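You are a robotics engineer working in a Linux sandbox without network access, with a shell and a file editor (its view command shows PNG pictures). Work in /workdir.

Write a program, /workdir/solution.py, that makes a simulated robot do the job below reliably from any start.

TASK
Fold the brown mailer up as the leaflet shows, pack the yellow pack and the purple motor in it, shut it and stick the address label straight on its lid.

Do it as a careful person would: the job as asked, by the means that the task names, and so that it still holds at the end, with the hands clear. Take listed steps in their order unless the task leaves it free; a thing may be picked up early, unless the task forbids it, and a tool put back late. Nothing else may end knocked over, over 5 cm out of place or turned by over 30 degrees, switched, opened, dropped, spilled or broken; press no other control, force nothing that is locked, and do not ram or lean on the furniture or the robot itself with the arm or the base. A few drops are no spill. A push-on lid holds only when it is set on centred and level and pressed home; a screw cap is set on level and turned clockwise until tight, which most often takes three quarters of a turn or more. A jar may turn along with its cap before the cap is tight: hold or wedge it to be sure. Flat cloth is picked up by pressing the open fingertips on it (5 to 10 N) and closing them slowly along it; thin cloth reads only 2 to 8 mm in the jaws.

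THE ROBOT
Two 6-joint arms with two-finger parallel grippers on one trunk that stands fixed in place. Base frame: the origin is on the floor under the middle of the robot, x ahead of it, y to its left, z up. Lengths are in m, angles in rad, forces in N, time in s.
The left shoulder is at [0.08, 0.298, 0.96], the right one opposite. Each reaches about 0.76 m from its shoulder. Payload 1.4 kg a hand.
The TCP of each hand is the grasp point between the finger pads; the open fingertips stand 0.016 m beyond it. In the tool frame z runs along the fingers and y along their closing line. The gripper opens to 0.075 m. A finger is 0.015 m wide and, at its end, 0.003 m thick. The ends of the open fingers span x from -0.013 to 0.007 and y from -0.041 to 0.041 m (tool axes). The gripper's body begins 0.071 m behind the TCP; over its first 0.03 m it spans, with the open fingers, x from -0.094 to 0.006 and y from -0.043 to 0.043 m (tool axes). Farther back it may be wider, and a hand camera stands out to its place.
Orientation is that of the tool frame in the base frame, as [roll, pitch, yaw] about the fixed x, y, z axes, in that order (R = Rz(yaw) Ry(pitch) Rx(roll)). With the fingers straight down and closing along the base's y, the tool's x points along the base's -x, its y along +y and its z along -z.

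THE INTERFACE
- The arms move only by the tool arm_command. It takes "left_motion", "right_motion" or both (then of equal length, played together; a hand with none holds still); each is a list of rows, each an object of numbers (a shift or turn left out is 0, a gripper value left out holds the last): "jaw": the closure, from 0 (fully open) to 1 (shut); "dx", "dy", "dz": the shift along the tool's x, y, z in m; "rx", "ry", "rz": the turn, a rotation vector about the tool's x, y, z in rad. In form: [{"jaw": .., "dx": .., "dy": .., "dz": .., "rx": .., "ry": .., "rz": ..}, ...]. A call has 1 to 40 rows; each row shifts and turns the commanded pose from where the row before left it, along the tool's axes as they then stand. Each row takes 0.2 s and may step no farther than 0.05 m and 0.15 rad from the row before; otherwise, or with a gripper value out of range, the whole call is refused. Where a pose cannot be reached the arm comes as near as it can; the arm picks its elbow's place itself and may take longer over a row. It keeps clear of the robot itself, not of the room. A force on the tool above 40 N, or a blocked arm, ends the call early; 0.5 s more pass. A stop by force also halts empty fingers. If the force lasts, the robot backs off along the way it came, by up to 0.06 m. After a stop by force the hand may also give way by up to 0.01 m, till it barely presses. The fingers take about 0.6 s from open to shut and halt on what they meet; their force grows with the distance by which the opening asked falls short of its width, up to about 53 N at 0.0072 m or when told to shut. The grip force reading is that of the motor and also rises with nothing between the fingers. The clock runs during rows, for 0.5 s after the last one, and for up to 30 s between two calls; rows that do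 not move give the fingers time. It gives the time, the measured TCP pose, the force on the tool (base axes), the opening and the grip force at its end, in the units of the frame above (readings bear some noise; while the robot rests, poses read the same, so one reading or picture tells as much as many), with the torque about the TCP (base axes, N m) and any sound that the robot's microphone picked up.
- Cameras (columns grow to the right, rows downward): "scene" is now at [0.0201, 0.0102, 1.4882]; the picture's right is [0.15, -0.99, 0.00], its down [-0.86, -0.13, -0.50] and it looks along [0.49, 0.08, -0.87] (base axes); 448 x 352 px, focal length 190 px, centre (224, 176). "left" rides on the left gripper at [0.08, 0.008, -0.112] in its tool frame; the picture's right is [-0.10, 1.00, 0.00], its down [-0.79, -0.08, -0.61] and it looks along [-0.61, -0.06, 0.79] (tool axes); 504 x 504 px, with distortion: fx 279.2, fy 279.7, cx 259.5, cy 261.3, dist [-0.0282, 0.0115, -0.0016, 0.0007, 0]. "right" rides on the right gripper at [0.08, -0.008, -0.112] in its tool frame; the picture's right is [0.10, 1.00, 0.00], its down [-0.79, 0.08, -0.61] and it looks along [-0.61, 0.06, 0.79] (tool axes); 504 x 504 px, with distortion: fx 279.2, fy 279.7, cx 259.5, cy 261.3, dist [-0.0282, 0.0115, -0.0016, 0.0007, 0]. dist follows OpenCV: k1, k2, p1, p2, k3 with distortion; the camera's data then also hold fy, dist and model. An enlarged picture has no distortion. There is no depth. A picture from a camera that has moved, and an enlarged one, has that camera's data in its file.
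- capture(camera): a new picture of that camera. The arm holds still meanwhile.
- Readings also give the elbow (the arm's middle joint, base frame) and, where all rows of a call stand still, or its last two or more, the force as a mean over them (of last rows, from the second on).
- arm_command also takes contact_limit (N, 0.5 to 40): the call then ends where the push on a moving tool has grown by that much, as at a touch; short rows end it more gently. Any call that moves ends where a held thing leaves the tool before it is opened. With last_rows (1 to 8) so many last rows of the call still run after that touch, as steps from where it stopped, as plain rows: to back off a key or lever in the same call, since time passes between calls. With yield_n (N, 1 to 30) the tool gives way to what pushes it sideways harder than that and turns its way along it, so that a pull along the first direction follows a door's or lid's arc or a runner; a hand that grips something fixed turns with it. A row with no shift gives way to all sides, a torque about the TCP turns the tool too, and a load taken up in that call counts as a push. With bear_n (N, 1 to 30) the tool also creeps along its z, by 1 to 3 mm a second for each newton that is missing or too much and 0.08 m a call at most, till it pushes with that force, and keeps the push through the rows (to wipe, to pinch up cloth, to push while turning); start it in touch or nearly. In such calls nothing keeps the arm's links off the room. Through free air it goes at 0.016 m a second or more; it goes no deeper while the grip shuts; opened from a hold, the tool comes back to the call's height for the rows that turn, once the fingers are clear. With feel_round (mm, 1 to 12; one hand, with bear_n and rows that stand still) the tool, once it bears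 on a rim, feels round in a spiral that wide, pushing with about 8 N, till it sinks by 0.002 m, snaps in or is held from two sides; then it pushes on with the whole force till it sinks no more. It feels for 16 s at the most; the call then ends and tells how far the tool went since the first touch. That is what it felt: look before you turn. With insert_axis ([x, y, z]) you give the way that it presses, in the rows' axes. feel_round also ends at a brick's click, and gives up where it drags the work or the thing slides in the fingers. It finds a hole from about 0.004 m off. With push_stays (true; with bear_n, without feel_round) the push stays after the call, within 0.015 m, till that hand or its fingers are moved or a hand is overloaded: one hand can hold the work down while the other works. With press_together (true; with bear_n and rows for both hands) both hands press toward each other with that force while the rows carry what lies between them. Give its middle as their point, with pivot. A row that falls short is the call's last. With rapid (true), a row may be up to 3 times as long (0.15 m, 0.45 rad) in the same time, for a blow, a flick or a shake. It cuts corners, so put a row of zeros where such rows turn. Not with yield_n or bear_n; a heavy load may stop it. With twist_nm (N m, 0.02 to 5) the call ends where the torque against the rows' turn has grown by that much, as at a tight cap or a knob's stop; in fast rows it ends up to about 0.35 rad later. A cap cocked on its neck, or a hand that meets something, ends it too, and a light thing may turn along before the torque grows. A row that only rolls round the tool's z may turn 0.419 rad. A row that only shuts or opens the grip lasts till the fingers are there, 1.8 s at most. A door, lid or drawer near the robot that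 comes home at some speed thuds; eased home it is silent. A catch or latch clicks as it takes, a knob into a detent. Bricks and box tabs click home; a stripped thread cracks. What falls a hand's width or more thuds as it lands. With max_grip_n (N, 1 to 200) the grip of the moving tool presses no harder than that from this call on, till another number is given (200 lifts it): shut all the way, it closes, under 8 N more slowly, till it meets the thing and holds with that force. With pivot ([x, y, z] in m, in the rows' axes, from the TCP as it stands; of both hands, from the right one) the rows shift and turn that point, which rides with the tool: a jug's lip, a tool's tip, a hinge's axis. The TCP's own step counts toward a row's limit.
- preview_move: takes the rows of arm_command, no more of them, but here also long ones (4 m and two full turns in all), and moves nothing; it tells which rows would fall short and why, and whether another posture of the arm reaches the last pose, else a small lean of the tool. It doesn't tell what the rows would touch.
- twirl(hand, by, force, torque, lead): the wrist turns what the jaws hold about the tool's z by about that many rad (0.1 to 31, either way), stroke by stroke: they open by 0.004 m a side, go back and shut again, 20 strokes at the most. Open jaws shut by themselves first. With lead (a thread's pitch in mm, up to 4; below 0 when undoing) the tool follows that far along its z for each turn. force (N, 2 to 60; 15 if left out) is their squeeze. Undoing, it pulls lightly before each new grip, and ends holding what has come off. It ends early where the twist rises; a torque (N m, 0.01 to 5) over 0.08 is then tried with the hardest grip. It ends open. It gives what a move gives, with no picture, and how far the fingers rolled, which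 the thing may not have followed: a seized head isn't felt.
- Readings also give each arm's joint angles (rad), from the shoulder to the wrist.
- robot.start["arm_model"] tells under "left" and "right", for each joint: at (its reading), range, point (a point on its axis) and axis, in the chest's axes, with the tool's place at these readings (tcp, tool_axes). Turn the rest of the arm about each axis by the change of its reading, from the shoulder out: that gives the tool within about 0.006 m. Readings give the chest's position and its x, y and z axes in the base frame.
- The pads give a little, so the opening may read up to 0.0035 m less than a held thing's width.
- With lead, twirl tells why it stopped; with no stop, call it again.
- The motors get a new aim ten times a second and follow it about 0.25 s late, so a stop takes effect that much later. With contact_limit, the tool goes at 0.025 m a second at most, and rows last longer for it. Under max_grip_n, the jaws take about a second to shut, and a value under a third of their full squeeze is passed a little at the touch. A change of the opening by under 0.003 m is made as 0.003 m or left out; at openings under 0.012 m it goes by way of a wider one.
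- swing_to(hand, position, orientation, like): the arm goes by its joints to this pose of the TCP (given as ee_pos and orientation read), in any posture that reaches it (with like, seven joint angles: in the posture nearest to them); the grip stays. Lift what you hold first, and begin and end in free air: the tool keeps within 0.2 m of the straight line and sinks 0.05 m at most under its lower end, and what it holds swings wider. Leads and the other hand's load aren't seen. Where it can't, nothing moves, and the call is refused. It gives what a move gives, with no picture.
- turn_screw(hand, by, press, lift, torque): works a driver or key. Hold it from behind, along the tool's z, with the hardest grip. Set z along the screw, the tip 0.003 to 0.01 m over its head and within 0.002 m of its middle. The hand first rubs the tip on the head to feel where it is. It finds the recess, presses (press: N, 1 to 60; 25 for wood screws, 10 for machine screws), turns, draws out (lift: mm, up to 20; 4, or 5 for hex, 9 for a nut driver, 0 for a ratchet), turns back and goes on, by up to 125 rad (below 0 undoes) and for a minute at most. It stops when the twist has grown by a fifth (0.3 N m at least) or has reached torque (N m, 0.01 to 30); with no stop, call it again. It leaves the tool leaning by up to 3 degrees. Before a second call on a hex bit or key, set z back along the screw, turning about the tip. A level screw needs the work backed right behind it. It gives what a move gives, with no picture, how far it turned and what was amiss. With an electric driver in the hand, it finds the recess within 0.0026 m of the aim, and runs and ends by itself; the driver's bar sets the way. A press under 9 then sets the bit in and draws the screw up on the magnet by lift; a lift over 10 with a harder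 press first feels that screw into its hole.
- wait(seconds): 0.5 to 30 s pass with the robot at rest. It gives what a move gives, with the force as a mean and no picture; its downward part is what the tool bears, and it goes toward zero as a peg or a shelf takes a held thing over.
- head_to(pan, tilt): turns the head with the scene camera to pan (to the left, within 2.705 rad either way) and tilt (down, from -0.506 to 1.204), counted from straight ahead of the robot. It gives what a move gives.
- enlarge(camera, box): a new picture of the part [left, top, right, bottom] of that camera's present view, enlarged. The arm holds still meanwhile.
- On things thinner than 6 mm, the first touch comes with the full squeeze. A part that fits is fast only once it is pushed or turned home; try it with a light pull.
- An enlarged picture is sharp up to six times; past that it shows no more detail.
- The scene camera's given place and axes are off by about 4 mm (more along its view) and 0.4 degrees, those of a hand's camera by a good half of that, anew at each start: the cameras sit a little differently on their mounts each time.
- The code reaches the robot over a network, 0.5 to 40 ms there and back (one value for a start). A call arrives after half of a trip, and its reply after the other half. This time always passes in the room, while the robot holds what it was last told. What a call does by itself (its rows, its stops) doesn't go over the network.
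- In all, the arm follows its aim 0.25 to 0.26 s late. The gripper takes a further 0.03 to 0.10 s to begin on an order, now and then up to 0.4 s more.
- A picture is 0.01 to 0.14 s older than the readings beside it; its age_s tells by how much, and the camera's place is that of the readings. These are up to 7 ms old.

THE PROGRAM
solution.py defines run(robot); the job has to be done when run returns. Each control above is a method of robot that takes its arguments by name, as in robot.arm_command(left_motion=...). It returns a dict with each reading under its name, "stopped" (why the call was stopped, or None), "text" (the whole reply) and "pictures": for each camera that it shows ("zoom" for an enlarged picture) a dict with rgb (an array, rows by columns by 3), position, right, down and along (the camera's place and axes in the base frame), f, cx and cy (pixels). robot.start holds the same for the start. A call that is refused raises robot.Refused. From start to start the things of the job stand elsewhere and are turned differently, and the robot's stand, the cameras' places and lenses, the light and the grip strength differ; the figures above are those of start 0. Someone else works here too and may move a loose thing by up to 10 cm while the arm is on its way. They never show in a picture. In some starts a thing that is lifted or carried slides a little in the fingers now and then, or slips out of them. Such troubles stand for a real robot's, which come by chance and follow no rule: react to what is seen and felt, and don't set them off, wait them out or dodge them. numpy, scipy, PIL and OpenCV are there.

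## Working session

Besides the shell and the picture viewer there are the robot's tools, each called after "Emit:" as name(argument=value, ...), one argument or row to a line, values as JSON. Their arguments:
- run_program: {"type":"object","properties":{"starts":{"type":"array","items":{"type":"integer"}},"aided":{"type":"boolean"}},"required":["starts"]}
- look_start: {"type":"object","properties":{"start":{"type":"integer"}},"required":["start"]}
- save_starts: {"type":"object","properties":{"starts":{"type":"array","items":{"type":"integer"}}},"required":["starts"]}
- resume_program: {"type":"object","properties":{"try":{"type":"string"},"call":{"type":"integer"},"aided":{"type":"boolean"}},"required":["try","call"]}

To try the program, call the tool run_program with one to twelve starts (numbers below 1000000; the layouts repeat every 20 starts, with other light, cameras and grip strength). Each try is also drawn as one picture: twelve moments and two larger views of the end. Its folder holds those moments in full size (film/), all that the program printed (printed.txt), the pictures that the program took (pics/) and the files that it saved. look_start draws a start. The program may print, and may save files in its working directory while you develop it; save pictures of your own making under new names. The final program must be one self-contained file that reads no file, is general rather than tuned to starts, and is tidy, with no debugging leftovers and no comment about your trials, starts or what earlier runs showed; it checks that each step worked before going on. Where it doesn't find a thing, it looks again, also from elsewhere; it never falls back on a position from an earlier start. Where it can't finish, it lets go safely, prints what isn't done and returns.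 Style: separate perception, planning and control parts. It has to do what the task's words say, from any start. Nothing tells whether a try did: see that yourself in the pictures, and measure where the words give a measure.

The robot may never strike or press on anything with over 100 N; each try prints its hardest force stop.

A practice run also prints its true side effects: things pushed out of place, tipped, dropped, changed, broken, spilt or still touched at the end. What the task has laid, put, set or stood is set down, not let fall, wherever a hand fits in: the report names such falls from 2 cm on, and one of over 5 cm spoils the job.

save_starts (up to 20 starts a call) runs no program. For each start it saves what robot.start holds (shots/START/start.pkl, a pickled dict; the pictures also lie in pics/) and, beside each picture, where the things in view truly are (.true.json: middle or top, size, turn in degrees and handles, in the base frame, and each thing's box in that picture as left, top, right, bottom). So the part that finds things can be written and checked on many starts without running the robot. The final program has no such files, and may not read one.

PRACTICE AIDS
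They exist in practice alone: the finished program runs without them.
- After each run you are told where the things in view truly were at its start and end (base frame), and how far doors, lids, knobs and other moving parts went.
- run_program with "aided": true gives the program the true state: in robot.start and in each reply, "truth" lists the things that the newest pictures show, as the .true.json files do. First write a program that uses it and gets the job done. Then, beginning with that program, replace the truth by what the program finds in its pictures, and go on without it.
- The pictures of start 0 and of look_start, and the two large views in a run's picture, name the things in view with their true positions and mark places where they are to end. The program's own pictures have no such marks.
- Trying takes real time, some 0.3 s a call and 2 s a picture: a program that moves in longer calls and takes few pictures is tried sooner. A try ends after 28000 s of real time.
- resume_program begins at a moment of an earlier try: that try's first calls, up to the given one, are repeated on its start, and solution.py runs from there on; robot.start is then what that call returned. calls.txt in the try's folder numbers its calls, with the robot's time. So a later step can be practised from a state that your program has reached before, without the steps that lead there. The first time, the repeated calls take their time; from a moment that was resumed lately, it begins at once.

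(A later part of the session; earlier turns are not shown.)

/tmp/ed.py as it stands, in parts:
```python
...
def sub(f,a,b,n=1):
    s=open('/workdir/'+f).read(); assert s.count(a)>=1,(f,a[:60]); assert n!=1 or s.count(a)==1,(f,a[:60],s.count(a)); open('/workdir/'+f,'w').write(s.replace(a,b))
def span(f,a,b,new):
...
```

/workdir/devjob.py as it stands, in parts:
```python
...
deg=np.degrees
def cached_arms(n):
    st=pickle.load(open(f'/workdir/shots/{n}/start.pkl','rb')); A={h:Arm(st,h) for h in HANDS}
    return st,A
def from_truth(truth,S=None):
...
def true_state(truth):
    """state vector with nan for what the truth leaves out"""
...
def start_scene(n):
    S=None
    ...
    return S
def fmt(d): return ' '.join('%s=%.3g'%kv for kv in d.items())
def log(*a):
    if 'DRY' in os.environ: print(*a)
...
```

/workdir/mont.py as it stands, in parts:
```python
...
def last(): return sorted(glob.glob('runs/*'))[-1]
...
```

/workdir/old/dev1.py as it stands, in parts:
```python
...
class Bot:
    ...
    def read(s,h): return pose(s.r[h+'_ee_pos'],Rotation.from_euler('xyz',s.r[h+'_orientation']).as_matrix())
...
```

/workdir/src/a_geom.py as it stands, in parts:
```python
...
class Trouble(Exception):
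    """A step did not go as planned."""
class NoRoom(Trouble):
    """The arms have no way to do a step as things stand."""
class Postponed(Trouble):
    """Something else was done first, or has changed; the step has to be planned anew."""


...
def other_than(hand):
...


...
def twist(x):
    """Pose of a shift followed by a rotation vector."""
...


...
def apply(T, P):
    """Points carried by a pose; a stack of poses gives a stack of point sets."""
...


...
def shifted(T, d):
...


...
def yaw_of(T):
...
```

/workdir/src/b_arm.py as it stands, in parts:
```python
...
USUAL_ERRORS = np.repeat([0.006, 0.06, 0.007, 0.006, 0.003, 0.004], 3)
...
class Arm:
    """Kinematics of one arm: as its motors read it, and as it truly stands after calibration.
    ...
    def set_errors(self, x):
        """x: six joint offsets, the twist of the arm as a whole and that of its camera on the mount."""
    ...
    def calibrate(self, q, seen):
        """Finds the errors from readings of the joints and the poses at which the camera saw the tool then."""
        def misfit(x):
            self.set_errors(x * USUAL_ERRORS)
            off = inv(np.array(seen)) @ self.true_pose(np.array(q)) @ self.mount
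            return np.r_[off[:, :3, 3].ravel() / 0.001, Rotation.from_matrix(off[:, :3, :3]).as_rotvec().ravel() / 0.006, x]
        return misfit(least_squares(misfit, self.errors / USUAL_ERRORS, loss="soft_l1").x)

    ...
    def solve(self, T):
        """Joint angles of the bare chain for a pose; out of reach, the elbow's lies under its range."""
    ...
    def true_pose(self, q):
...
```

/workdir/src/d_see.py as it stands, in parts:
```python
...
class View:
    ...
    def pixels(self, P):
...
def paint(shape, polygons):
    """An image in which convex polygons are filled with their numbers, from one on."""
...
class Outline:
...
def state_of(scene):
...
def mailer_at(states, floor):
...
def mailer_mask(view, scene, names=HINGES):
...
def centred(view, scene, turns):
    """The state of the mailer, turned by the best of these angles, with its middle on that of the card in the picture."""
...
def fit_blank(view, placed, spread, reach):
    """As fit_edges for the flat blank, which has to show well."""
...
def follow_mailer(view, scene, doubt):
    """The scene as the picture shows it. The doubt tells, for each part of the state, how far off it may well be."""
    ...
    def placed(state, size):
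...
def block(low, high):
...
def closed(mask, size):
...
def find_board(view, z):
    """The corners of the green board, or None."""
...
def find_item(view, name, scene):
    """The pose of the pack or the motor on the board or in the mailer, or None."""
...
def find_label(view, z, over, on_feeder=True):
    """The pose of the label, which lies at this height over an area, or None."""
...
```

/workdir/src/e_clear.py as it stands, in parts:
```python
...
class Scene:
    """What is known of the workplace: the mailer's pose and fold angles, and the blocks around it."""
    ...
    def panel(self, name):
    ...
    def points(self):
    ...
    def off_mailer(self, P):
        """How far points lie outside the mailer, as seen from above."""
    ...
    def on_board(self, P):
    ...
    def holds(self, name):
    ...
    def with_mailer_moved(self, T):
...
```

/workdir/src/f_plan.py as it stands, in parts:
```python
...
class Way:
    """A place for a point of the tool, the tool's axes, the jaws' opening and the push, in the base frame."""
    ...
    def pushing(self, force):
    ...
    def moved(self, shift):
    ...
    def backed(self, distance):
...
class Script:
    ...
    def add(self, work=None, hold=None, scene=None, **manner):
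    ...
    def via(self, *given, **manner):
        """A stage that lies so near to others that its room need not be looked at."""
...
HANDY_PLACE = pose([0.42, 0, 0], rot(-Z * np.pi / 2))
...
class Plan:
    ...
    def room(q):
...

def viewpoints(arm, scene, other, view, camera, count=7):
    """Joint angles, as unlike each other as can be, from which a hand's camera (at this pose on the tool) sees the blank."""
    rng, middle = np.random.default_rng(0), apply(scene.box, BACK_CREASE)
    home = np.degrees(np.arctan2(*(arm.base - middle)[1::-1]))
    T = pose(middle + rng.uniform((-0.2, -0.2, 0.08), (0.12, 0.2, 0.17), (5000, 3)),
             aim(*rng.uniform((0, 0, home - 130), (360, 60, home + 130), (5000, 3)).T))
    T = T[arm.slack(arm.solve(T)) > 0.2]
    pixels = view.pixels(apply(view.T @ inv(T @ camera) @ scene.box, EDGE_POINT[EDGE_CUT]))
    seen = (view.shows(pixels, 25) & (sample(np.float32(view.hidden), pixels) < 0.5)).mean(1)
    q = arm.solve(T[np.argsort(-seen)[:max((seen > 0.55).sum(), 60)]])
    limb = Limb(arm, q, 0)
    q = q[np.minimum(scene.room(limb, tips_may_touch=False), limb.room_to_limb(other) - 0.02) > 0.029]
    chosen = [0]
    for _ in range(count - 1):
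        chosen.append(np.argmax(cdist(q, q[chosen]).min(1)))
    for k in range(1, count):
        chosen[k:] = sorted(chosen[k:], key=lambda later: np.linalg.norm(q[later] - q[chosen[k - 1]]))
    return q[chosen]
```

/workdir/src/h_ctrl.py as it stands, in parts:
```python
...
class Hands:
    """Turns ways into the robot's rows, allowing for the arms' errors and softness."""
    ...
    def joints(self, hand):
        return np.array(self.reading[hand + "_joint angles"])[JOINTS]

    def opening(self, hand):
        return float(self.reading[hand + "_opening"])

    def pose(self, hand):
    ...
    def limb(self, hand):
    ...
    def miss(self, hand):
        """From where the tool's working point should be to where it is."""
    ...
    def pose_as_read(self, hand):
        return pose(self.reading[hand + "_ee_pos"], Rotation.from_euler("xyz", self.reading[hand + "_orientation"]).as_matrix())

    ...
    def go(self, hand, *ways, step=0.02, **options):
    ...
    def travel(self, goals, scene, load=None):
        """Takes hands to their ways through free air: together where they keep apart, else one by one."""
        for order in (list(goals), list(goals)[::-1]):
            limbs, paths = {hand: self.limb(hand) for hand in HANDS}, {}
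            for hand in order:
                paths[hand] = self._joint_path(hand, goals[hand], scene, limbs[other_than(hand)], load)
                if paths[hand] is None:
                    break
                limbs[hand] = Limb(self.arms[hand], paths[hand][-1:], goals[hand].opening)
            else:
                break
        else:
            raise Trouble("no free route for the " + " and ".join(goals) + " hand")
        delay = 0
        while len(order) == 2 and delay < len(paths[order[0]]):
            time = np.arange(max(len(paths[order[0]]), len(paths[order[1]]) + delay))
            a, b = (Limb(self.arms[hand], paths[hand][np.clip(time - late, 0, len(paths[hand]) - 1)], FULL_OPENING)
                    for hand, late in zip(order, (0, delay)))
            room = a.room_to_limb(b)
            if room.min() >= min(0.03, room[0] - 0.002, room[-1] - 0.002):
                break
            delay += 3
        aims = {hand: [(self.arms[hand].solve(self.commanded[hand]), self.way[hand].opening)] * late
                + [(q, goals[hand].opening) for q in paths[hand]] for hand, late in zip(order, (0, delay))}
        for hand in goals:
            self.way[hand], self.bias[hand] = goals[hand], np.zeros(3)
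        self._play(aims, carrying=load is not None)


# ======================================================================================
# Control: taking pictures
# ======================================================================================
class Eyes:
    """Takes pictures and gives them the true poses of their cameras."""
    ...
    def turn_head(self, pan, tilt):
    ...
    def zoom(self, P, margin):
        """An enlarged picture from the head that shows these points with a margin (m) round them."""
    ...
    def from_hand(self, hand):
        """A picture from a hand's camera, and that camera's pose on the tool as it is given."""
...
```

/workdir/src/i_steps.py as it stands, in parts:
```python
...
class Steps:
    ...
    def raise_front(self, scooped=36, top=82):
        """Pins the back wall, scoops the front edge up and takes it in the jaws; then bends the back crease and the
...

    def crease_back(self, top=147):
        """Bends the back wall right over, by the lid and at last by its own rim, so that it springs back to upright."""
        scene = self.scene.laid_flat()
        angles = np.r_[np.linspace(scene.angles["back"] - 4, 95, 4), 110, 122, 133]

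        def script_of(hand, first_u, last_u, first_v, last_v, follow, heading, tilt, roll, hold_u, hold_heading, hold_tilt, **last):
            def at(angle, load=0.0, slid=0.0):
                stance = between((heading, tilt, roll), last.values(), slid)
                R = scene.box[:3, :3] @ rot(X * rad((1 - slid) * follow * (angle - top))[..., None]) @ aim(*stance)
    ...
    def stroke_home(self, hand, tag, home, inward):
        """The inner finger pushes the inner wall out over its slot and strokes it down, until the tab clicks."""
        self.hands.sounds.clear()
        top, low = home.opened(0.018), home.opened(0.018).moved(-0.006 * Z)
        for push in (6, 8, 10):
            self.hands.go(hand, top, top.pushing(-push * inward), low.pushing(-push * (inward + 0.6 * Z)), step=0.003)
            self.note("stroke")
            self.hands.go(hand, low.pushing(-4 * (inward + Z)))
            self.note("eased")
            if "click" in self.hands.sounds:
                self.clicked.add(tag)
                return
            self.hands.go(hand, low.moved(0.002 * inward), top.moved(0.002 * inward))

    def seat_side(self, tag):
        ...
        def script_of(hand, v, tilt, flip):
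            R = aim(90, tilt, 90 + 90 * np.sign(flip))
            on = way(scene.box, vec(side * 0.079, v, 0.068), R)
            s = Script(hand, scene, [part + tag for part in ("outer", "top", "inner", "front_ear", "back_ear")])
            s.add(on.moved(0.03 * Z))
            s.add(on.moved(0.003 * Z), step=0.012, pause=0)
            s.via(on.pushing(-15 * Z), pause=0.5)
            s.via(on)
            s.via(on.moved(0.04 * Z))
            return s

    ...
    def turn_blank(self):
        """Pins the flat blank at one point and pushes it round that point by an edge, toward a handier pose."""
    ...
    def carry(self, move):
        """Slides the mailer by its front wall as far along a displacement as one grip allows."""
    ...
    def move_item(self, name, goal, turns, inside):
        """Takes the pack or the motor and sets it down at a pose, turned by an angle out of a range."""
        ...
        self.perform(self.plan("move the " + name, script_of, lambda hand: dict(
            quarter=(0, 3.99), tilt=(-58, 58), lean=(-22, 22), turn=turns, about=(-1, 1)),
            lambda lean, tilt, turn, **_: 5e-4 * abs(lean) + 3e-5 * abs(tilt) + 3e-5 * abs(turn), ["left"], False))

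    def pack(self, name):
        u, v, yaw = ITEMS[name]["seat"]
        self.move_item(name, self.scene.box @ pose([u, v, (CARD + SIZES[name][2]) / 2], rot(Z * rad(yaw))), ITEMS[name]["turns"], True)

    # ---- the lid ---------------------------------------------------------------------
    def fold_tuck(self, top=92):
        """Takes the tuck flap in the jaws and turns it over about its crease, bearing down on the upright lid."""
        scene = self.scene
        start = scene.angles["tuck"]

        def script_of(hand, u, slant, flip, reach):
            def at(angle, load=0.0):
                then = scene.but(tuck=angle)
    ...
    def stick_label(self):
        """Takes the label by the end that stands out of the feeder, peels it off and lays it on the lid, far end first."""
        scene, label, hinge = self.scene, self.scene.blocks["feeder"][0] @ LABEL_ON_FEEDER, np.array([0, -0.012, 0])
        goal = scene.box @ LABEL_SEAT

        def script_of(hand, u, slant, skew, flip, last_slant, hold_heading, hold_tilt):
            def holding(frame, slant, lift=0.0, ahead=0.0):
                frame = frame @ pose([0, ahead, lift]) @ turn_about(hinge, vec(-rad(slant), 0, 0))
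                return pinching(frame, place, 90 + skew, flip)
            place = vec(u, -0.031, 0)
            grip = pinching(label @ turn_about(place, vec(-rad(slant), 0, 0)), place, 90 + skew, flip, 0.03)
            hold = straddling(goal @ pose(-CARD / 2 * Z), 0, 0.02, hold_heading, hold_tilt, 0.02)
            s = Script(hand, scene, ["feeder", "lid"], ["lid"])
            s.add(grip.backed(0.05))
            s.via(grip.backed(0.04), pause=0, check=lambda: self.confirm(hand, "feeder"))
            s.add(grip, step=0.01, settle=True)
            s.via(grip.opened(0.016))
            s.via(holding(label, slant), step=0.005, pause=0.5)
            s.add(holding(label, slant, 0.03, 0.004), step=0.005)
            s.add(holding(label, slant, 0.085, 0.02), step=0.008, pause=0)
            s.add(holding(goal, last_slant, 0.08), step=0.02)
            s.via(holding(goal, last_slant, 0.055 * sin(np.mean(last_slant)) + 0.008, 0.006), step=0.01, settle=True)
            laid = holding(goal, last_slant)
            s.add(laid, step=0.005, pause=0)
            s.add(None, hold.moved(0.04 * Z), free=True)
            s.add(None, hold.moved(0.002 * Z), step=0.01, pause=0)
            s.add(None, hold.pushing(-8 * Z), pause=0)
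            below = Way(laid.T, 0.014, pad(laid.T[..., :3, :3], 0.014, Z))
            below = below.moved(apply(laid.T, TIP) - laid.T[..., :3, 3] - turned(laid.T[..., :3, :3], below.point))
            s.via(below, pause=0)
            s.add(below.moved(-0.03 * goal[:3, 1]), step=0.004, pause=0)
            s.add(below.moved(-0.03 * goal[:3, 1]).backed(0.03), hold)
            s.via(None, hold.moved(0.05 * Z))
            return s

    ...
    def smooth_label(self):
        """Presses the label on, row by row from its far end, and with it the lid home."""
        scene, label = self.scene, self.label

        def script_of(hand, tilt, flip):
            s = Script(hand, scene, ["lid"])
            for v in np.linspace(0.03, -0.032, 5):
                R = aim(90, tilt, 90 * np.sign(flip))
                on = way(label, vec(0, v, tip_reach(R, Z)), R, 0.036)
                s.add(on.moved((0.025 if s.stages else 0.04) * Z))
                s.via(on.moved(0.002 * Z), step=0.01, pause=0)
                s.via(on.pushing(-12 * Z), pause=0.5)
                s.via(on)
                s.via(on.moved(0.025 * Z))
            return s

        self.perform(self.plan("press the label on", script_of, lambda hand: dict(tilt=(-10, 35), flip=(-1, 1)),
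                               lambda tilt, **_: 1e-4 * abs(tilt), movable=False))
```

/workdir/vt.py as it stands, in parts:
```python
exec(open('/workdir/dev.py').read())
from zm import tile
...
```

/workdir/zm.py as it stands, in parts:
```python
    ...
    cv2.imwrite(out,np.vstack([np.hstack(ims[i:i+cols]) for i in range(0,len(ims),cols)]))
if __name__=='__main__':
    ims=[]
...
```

```bash
cd /workdir && cat > src/j_job.py <<'E'


# ======================================================================================
# The job as a whole
# ======================================================================================
BENCH_HEIGHT = 0.75        # only a first guess: the size of the blank in the picture gives the true one
WITHIN_REACH = block((0.17, -0.55, BENCH_HEIGHT), (0.85, 0.62, BENCH_HEIGHT))
HEAD_TURNS = ((0.0, 1.05), (0.35, 0.95), (-0.3, 0.95))
MOST_ATTEMPTS = 5


class Job(Steps):
    """Looks, does the first step that is not yet done, and looks again."""

    def __init__(self, robot):
        self.arms = {hand: Arm(robot.start, hand) for hand in HANDS}
        self.hands = Hands(robot, self.arms)
        self.eyes = Eyes(self.hands)
        self.scene = Scene(pose([0.4, 0, BENCH_HEIGHT]), {}, {}, BENCH_HEIGHT)
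        self.attempt, self.attempts, self.relocations, self.hints = 0, Counter(), Counter(), {}
        self.done, self.script, self.label = set(), None, None

    # ---- getting ready ---------------------------------------------------------------
    def aside(self, hand):
        return Way(pose([0.26, 0.56 if hand == "left" else -0.48, BENCH_HEIGHT + 0.21], DOWN), 0.02)

    def clear_view(self):
        away = {hand: self.aside(hand) for hand in HANDS if np.linalg.norm((self.hands.pose(hand) - self.aside(hand).T)[:3, 3]) > 0.05}
        if away:
            self.hands.travel(away, self.scene)

    def prepare(self):
        """Finds everything and calibrates the hands on the blank, which has to lie still meanwhile."""
        calibrated = set()
        for pan, tilt in HEAD_TURNS:
            try:
                self.clear_view()
                if not calibrated:
                    self.survey()
                for hand in [hand for hand in 2 * HANDS]:
                    box = self.scene.box
                    if hand not in calibrated and self.calibrate(hand):
                        self.look()
                        if np.abs(apply(box, EDGE_POINT) - apply(self.scene.box, EDGE_POINT)).max() < 0.003:
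                            calibrated.add(hand)
                if len(calibrated) == 2:
                    return
            except Trouble as trouble:
                self.noticed(trouble)
                self.eyes.turn_head(pan, tilt)
        raise Trouble("the flat mailer was not found")

    def survey(self):
        """Finds the board and the flat blank, which also shows how the head's camera is tilted."""
        self.eyes.board = None
        self.eyes.board = find_board(self.eyes.zoom(WITHIN_REACH, 0), BENCH_HEIGHT)
        if self.eyes.board is None:
            raise Trouble("the board is not in sight")
        overview = self.eyes.zoom(self.eyes.board, 0.03)
        box = mailer_at(centred(overview, self.scene, np.arange(0, 360, 6))[None], BENCH_HEIGHT)[0][0]
        view = self.eyes.zoom(apply(box, EDGE_POINT), 0.04)
        box = box @ twist(fit_blank(view, lambda x: box @ twist(x), np.array([0.015, 0.015, 0.01, 0.015, 0.015, 0.06]), 24))
        floor = box[2, 3]
        level = pose(box[:3, 3], rot(Z * yaw_of(box)))
        self.eyes.mount = self.eyes.mount @ inv(view.T) @ level @ inv(box) @ view.T
        overview.T = level @ inv(box) @ overview.T
        self.eyes.board = find_board(overview, floor)
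        self.scene = Scene(level, {}, {}, floor, self.eyes.board)
        for name in SIZES:
            self.find(name, overview)

    def calibrate(self, hand):
        """Shows the blank to a hand's camera from several postures, to learn where that hand truly is."""
        arm, taken, sights = self.arms[hand], [], []

        def sighted(q, view, camera, reach):
            tool = arm.true_pose(q) @ arm.mount
            view.T = tool @ camera
            with suppress(Trouble):
                x = fit_blank(view, lambda x: tool @ inv(twist(x)) @ inv(tool) @ self.scene.box, np.repeat([0.02, 0.07], 3), reach)
                return [(q, tool @ twist(x))]
            return []

        for q in viewpoints(arm, self.scene, self.hands.limb(other_than(hand)), *self.eyes.from_hand(hand)):
            with suppress(NoRoom):
                self.hands.travel({hand: Way(arm.true_pose(q))}, self.scene)
                self.hands.wait(0.5)
                taken.append((arm.solve(self.hands.pose_as_read(hand)), *self.eyes.from_hand(hand)))
                sights += sighted(*taken[-1], 16 if len(sights) > 1 else 48)
                if sights:
                    arm.calibrate(*zip(*sights))
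        sights = [sight for shot in taken for sight in sighted(*shot, 16)]
        return len(sights) >= 5 and arm.calibrate(*zip(*sights)) < 0.003

    # ---- looking ---------------------------------------------------------------------
    def doubts(self, worked):
        """How far each part of the mailer's state may well differ from what is expected after work on these folds."""
        doubt = {**dict.fromkeys(FOLDS, 4.0), "x": 0.01, "y": 0.01, "yaw": 5, "lid": 0.5, "tuck": 1.0}
        doubt["tip"] = 0.3 if "back" in self.done else 15
        if "L" in self.done and "R" in self.done:
            doubt.update({name: 0.3 for name in FOLDS if "ear" in name}, front=1, back=1, lid=2, tuck=4)
        return {**doubt, **dict.fromkeys(worked, 20.0)}

    def view_mailer(self):
        P = np.vstack(list(self.scene.points.values()))
        return self.eyes.zoom(np.vstack([P, P.mean(0) + 0.15 * (X + Y), P.mean(0) - 0.15 * (X + Y)]), 0.05)

    def look(self, worked=()):
        self.clear_view()
        for _ in range(2):
            before, view = self.scene, self.view_mailer()
            seen = follow_mailer(view, before, self.doubts(worked))
            self.scene = before.with_mailer_moved(seen.box @ inv(before.box)).but(**seen.angles)
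            if np.linalg.norm((seen.box - before.box)[:2, 3]) < 0.04:
                break
        outside = [name for name in SIZES if not (self.scene.holds(name) and (self.scene.angles["lid"] > 30 or self.find(name, view)))]
        overview = self.eyes.zoom(self.scene.board, 0.03)
        for name in outside:
            self.find(name, overview)
        if self.scene.angles["lid"] > 60:
            lid = apply(self.scene.panel("lid"), PANEL_CORNERS["lid"])
            self.label = find_label(view, lid[:, 2].mean() + CARD / 2, lid, False)

    def find(self, name, view):
        if name == "feeder":
            T = None if "label" in self.done else find_label(view, self.scene.floor - CARD / 2 - FEEDER_BODY[:, 2].min(), self.scene.board)
            T = T if T is None else T @ inv(LABEL_ON_FEEDER)
        else:
            T = find_item(view, name, self.scene)
        if T is not None:
            self.scene = self.scene.placed(name, T)
        return T is not None

    def find_closely(self, name):
        """Looks at a thing from near by; where it does not show, from other places too."""
        for turn in (None, *HEAD_TURNS):
            if name in self.scene.blocks and self.find(name, self.eyes.zoom(self.scene.blocks[name][0][None, :3, 3], 0.09)):
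                return
            if turn:
                self.eyes.turn_head(*turn)
            self.find(name, self.eyes.zoom(self.scene.board, 0.1))
        raise Trouble(f"the {name} is not in sight")

    def check_unmoved(self):
        """With the hands near: the board must not show where the mailer should be."""
        view = self.view_mailer()
        inside = (cv2.erode(np.uint8(mailer_mask(view, self.scene)), np.ones((11, 11))) > 0) & ~view.hidden
        self.bare = (view.green & inside).sum() / (inside.sum() + 1000)
        if self.bare > 0.04:
            raise Postponed("the mailer has been moved")

    def confirm(self, hand, name):
        """Just before the grip: the hand's camera must show the thing where it is expected."""
        view, (T, size) = self.eyes.from_hand(hand)[0], self.scene.blocks[name]
        corners = {"pack": block(-size / 2, size / 2), "motor": MOTOR_PLUG, "feeder": apply(LABEL_ON_FEEDER, LABEL)}[name]
        inside = (paint(view.card.shape, [view.pixels(apply(T, corners))]) > 0) & ~view.hidden
        self.bare = 1 - (closed(view.yellow if name == "pack" else view.white, 15) & inside).sum() / (inside.sum() + 1)
        if self.bare > 0.5:
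            raise Postponed(f"the {name} has been moved")

    # ---- what comes next -------------------------------------------------------------
    def rolled(self, tag):
        return sum(self.scene.angles[part + tag] for part in SIDE_PARTS) > 235 and self.scene.angles["outer" + tag] > 80

    def next_fold(self):
        """The next step on the walls, its arguments and the folds that it works on; None when they stand."""
        angles, open_sides = self.scene.angles, [tag for tag in "LR" if not self.rolled(tag)]
        self.done -= {*open_sides, *["seated" + tag for tag in open_sides]}
        if len(open_sides) == 2:
            if angles["back"] > 86 - 4 * self.attempts["crease_back", ()]:
                self.done.add("back")
            if angles["front"] < 33 or angles["back"] < 27:
                return self.begin, (), ("front", "back")
            if angles["front"] < 70:
                return self.crease_front, (), ("front",)
            if "back" not in self.done:
                return self.crease_back, (), ("back", "back_earL", "back_earR")
        for wall in ("back", "front"):
            for tag in open_sides:
                if angles[wall + "_ear" + tag] < 74:
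                    if wall == "back" and len(open_sides) == 2 and angles["back"] > 78:
                        return self.set_back_wall, (68,), ("back",)
                    return self.fold_ear, (wall, tag), (wall + "_ear" + tag, "back", "front")
        for tag in "LR":
            parts = [part + tag for part in SIDE_PARTS]
            if len(open_sides) == 2 and not 84.5 < angles["back"] < 91:
                return self.set_back_wall, (87,), ("back",)
            if tag in open_sides:
                return self.roll_side, (tag,), parts
            if "seated" + tag not in self.done:
                return self.seat_side, (tag,), ()

    def next_step(self):
        angles = self.scene.angles
        if angles["lid"] < 84:
            if self.next_fold():
                return self.next_fold()
            for name in ITEMS:
                if not self.scene.holds(name):
                    return self.pack, (name,), ()
            for tag in "LR":
                if angles["wing" + tag] < 88:
                    return self.fold_wing, (tag,), ("wing" + tag,)
            if angles["tuck"] < 40:
                return self.fold_tuck, (), ("tuck",)
            return self.shut_lid, (), ("lid", "tuck")
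        if self.label is None:
            return self.stick_label, (), ()
        if "smoothed" not in self.done:
            return self.smooth_label, (), ()

    def begin(self):
        """Raises the front wall; if it lies out of reach, the blank is turned first."""
        try:
            self.raise_front()
        except NoRoom:
            self.turn_blank()

    def work(self):
        while self.next_step():
            step, arguments, worked = self.next_step()
            key = step.__name__, arguments
            self.attempt, self.script = int(self.attempts[key]), None
            self.starting(key)
            if self.attempt >= MOST_ATTEMPTS:
                raise Trouble("the step " + key[0].replace("_", " ") + " fails again and again")
            try:
                step(*arguments)
                self.attempts[key] += 1
            except Trouble as trouble:
                self.noticed(trouble)
                self.attempts[key] += 0.25 if isinstance(trouble, Postponed) else 1
                self.let_go()
            self.look(worked)

    def let_go(self):
        """Eases off, opens the jaws and draws the hands back, the one that holds the mailer last."""
        for hand in sorted(HANDS, key=lambda hand: self.script is None or hand != self.script.hand):
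            here = Way(self.hands.pose(hand), min(self.hands.opening(hand) + 0.025, FULL_OPENING))
            if self.scene.room(self.hands.limb(hand), tips_may_touch=False)[0] < 0.012 or here.T[2, 3] < self.scene.floor + 0.04:
                for w in (here, here.backed(0.04).moved(0.005 * Z), here.backed(0.08).moved(0.02 * Z)):
                    with suppress(Trouble):
                        self.hands.go(hand, w, step=0.012)


def run(robot):
    job = Job(robot)
    try:
        job.prepare()
        job.work()
    except Trouble as trouble:
        job.let_go()
        print("Not done:", trouble)
E
python3 - <<'E'
from ed import *
sub('src/b_arm.py','''        return misfit(least_squares(misfit, self.errors / USUAL_ERRORS, loss="soft_l1").x)''','''        left_over = misfit(least_squares(misfit, self.errors / USUAL_ERRORS, loss="soft_l1").x)[:3 * len(q)]
        return 0.001 * np.median(np.linalg.norm(left_over.reshape(-1, 3), axis=1))''')
sub('src/b_arm.py','''saw the tool then."""''','''saw the tool then.

        Gives how far (m) the two still lie apart."""''')
sub('src/f_plan.py','count=7):','count=8):')
sub('src/h_ctrl.py','raise Trouble("no free route','raise NoRoom("no free route')
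f='src/i_steps.py'
sub(f,'self.clicked.add(tag)','self.done.add(tag)')
sub(f,'''            s.via(on.pushing(-15 * Z), pause=0.5)''','''            s.via(on.pushing(-15 * Z), pause=0.5, check=lambda: self.done.add("seated" + tag))''')
sub(f,'''1e-4 * abs(tilt), movable=False))''','''1e-4 * abs(tilt), movable=False))
        self.done.add("smoothed")''')
sub(f,'''0.085, 0.02), step=0.008, pause=0)''','''0.085, 0.02), step=0.008, pause=0, check=lambda: self.done.add("label"))''')
sub(f,'''        scene, label, hinge = self.scene,''','''        self.find_closely("feeder")
        scene, label, hinge = self.scene,''')
span(f,'    def pack(self','    # ---- the lid','''    def park(self, name):
        """Sets an item down where the left hand reaches it well and it is in the way of nothing."""
        self.find_closely(name)
        scene, (low, high) = self.scene, np.sort(self.scene.board, 0)[[0, -1]]
        P = np.stack(np.meshgrid(*np.linspace(low, high, 60).T[:2], scene.floor + (SIZES[name][2] - CARD) / 2), -1).reshape(-1, 3)
        others = cdist(P, [T[:3, 3] for other, (T, _) in scene.blocks.items() if other != name]).min(1)
        reach = np.linalg.norm((P - self.arms["left"].base)[:, :2], axis=1)
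        short = [(0.17 - scene.off_mailer(P)), 3 * (0.05 - scene.on_board(P)), 3 * (0.11 - others), 2 * (np.abs(reach - 0.35) - 0.08)]
        self.move_item(name, pose(P[np.argmin(np.maximum(short, 0).sum(0) - 0.02 * P[:, 1])], HANDY_PLACE[:3, :3]), (-70, 70), False)

    def pack(self, name):
        """Brings the mailer to where it can be filled, shut and labelled, and puts an item in."""
        goal = shifted(HANDY_PLACE, vec(0, max(self.scene.blocks["feeder"][0][1, 3] + 0.27, 0.02), self.scene.floor))
        if not self.attempt and np.abs(apply(goal, PANEL_CORNERS["base"]) - apply(self.scene.box, PANEL_CORNERS["base"])).max() > 0.025:
            self.carry(goal @ inv(self.scene.box))
            raise Postponed
        self.find_closely(name)
        u, v, yaw = ITEMS[name]["seat"]
        try:
            self.move_item(name, self.scene.box @ pose([u, v, (CARD + SIZES[name][2]) / 2], rot(Z * rad(yaw))), ITEMS[name]["turns"], True)
        except NoRoom:
            self.park(name)

''')
E
cat >> devjob.py <<'E'
def short(n): return n.replace('front_ear','fe').replace('back_ear','be')
def brief(x,t=None):
    o=['%.0f %.0f %.1f'%(x[0]*1e3,x[1]*1e3,x[2])]
    for k in range(3,len(STATE)):
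        bad=t is not None and abs(x[k]-t[k])>(2.5 if STATE[k] in('back','front','lid') else 6)
        if abs(x[k])>4 or bad: o.append('%s=%.0f'%(short(STATE[k]),x[k])+('(!%.0f)'%t[k] if bad else ''))
    return ' '.join(o)
class Stop(BaseException): pass
_Job=Job
class Job(_Job):
    stop=staticmethod(lambda j,key:False); film=(); W=np.eye(4); key=('',()); cpu=0
    def chosen(s,what,p,elsewhere):
        log('  plan',what,p.hand,fmt(p.values),'room %.0f cost %.0f'%(p.room*1e3,p.cost*1e3),'%.0fs'%(time.process_time()-s.cpu),'ELSEWHERE '+brief(state_of(s.scene.but(p.move@s.scene.box)))[:16] if elsewhere else ''); s.cpu=time.process_time(); return p
    def noticed(s,t): log('  TROUBLE',type(t).__name__,t)
    def starting(s,key):
        s.key=key; s.cpu=time.process_time(); log('STEP',key[0],*key[1],'try',s.attempt,'call',s.hands.n,'t=%.0f'%s.hands.reading['t'])
        pickle.dump(s,open('mark_%03d_%.2f.pkl'%(s.hands.n,s.hands.reading['t']),'wb'))
        if Job.stop(s,key): raise Stop
    def truly(s):
        return true_state(s.hands.truth) if s.hands.truth else None
    def note(s,stage):
        h=s.hands; k=next((k for k,x in enumerate(s.script.stages) if x is stage),stage)
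        if s.key[0] in Job.film: s.view_mailer()
        t=s.truly()
        log('    ',k,'c%d'%h.n,*['%s o%.0f e%s F%s'%(a[0],h.opening(a)*1e3,np.int32((h.miss(a)*1e3).round()).tolist(),np.int32(np.round(h.reading[a+'_wrist_force'])).tolist()) for a in s.script.ways],'|',brief(t) if t is not None else '')
    def things(s):
        S=from_truth(s.hands.truth); o=[]
        for n,(T,_) in s.scene.blocks.items():
            B=inv(s.scene.box) if s.scene.holds(n) else np.eye(4); o.append('%s%s %.0f %.0f %.0f'%(n,'IN'*int(s.scene.holds(n)),*(B@T)[:2,3]*1e3,deg(yaw_of(B@T))))
            if n in S.blocks: e=(s.W@T-S.blocks[n][0])[:2,3]*1e3; o.append('(%.0f %.0f %.0f)'%(*e,(deg(yaw_of(s.W@T@inv(S.blocks[n][0])))+90)%(180 if n=='pack' else 360)-90))
        return ' '.join(o)
    def survey(s):
        _Job.survey(s)
        if s.hands.truth: s.W=from_truth(s.hands.truth).box@inv(s.scene.box)
    def calibrate(s,hand):
        ok=_Job.calibrate(s,hand); x=s.arms[hand].errors; log('cal',hand,ok,deg(x[:6]).round(1),(x[6:9]*1e3).round(),(x[12:15]*1e3).round()); return ok
    def view_mailer(s):
        v=_Job.view_mailer(s); s.seen=s.truly(); s.pic=s.hands.n; return v
    def look(s,worked=()):
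        if 'DRY' not in os.environ: s.clear_view(); pickle.dump((s.scene,s.doubts(worked)),open('before_%03d.pkl'%(s.hands.n+1),'wb'))
        _Job.look(s,worked); t=s.seen; x=state_of(s.scene); e='' if t is None else (state_of(s.scene.but(s.W@s.scene.box))-t)[:3]*[1e3,1e3,1]
        log('  look p%d'%s.pic,brief(x,t),'ERR %s'%e.round() if len(e) and abs(e).max()>2.5 else '','|',s.things())
        if s.label is not None: L=inv(s.scene.box)@s.label; log('  label',(L[:3,3]*1e3).round(),'%.1f'%deg(yaw_of(L)))
    def find_closely(s,name): _Job.find_closely(s,name); log('  close p%d'%s.hands.n,s.things())
    def check_unmoved(s):
        try: _Job.check_unmoved(s)
        finally:
            if s.bare>.005: log('  bare %.3f p%d'%(s.bare,s.hands.n))
    def confirm(s,hand,name):
        try: _Job.confirm(s,hand,name)
        finally: log('  confirm %.2f p%d'%(s.bare,s.hands.n))
    def __getstate__(s): return {**vars(s),'script':None}
Scene.__getstate__=lambda s:{k:v for k,v in vars(s).items() if k in('box','angles','blocks','floor','board')}
def dev_run(robot,first=None):
    j=None
    try:
        if robot.start['t']>0:
            js=[pickle.load(open(f,'rb')) for f in sorted(glob.glob('/workdir/runs/*/mark_*_%.2f.pkl'%robot.start['t']),reverse=True)]
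            j=min(js,key=lambda j:round(sum(np.abs(np.array(j.hands.reading[h+'_ee_pos'])-robot.start[h+'_ee_pos']).sum() for h in HANDS),3)); j.hands.robot=robot
            if first: first(j)
        else: j=Job(robot); j.prepare()
        j.work(); end='DONE'
    except Stop: end='STOP'
    except Trouble as e: end='GAVE UP %s'%e
    except Exception: log(traceback.format_exc()); end='EXC'
    log(end,j.key,'t=%.0f cpu=%.0f'%(j.hands.reading['t'],time.process_time())); print(end,j.key)
E
cat > dry.py <<'E'
"""kinematic dry run of the whole job with perfect perception: python3 dry.py START [stop_step]"""
import os; os.environ['DRY']='1'
exec(open('/workdir/dev.py').read())
class Mock:
    class Refused(Exception): pass
    def __init__(s,n):
        s.start=pickle.load(open(f'/workdir/shots/{n}/start.pkl','rb')); s.A={h:Arm(s.start,h) for h in HANDS}
        s.T={h:pose(s.start[h+'_ee_pos'],Rotation.from_euler('xyz',s.start[h+'_orientation']).as_matrix()) for h in HANDS}
        s.r={k:v for k,v in s.start.items() if k not in('truth','pictures')}; s.r.update(text='',stopped=None)
    def arm_command(s,left_motion=None,right_motion=None,**o):
        ms={h:m for h,m in (('left',left_motion),('right',right_motion)) if m}; s.r=dict(s.r)
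        n=len(next(iter(ms.values()))); assert 1<=n<=40 and all(len(m)==n for m in ms.values())
        for k in range(n):
            for h,m in ms.items():
                x=np.array([m[k].get(c,0) for c in ('dx','dy','dz','rx','ry','rz')],float); s.T[h]=s.T[h]@twist(x); s.r[h+'_opening']=max(0.075*(1-m[k]['jaw']),.003)
        for h in ms:
            s.r[h+'_ee_pos']=s.T[h][:3,3].tolist(); s.r[h+'_orientation']=Rotation.from_matrix(s.T[h][:3,:3]).as_euler('xyz').tolist(); s.r[h+'_joint angles']=np.insert(s.A[h].solve(s.T[h]),2,0).tolist()
        s.r['t']+=0.2*n+0.5; return s.r
    def wait(s,seconds): s.r=dict(s.r,t=s.r['t']+seconds); return s.r
def look(s,worked=()):
    s.clear_view()
    if s.scene.angles['back']==80: s.scene=s.scene.but(back=90)
    if 'label' in s.done: s.label=s.scene.box@LABEL_SEAT
    log('  look',brief(state_of(s.scene)),s.things())
Job.look=look
for m in 'note check_unmoved confirm find_closely'.split(): setattr(Job,m,lambda *a:None)
def dry_job(n):
    j=Job(Mock(n)); j.scene=start_scene(n); E=pickle.load(open('/workdir/errors72.pkl','rb'))
    for h in HANDS:
        if (n,h) in E: j.arms[h].set_errors(E[n,h]*np.repeat([1,1,0,0,0,0],3))
    os.makedirs(f'/tmp/dry{n}',exist_ok=True); os.chdir(f'/tmp/dry{n}'); return j
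if __name__=='__main__':
    j=dry_job(int(sys.argv[1])); Job.stop=lambda j,k:k[0] in sys.argv[2:] or j.attempt>2
    try: j.work(); print('DONE',j.hands.reading['t'],time.process_time())
    except Stop: print('STOP')
E
(timeout 550 python3 dry.py 3 > /tmp/d3.txt 2>&1 & timeout 550 python3 dry.py 17 > /tmp/d17.txt 2>&1; wait); cut -c1-250 /tmp/d3.txt | grep -v "^  look"; cut -c1-250 /tmp/d17.txt | head -30
```

```text
STEP begin try 0 call 0 t=0
  plan raise the front wall left scoop_u=-0.07 scoop_flip=0.295 u=-0.0615 flip=1 slant=46.5 skew=-22.2 hold_u=-0.0143 hold_v=0.103 hold_heading=182 hold_tilt=44.4 room 16 cost 4 6s 
  TROUBLE Trouble the edge slipped off the finger
STEP begin try 1 call 8 t=20
  plan raise the front wall right scoop_u=0.0224 scoop_flip=-0.803 u=-0.0285 flip=-0.314 slant=47.6 skew=31.9 hold_u=-0.00272 hold_v=0.0885 hold_heading=176 hold_tilt=-32.2 room 3 cost 15 5s 
  TROUBLE Trouble the edge slipped off the finger
STEP begin try 2 call 16 t=40
  plan raise the front wall left scoop_u=-0.0287 scoop_flip=0.233 u=-0.062 flip=0.332 slant=48 skew=-21.3 hold_u=0.0511 hold_v=0.108 hold_heading=182 hold_tilt=44.9 room 3 cost 17 6s 
  TROUBLE Trouble the edge slipped off the finger
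STEP begin try 3 call 24 t=60
STOP
STEP begin try 0 call 0 t=0
  plan raise the front wall right scoop_u=-0.07 scoop_flip=0.624 u=0.0321 flip=0.827 slant=48 skew=-31.3 hold_u=-0.0159 hold_v=0.0983 hold_heading=231 hold_tilt=43.4 room 9 cost 16 4s 
  TROUBLE Trouble the edge slipped off the finger
  look 492 -43 32.0 tip=36 back=36 pack 679 183 -111 motor 427 308 130 feeder 499 -375 -90
STEP begin try 1 call 9 t=20
  plan raise the front wall right scoop_u=-0.07 scoop_flip=0.17 u=0.047 flip=0.856 slant=38.9 skew=-37.2 hold_u=-0.0159 hold_v=0.091 hold_heading=228 hold_tilt=44 room 3 cost 29 4s 
  TROUBLE Trouble the edge slipped off the finger
  look 492 -43 32.0 tip=36 back=36 pack 679 183 -111 motor 427 308 130 feeder 499 -375 -90
STEP begin try 2 call 18 t=39
  plan raise the front wall right scoop_u=-0.07 scoop_flip=0.0685 u=0.0461 flip=0.616 slant=37.9 skew=-38 hold_u=0.016 hold_v=0.103 hold_heading=225 hold_tilt=38.3 room 3 cost 31 4s 
  TROUBLE Trouble the edge slipped off the finger
  look 492 -43 32.0 tip=36 back=36 pack 679 183 -111 motor 427 308 130 feeder 499 -375 -90
STEP begin try 3 call 27 t=59
STOP
```

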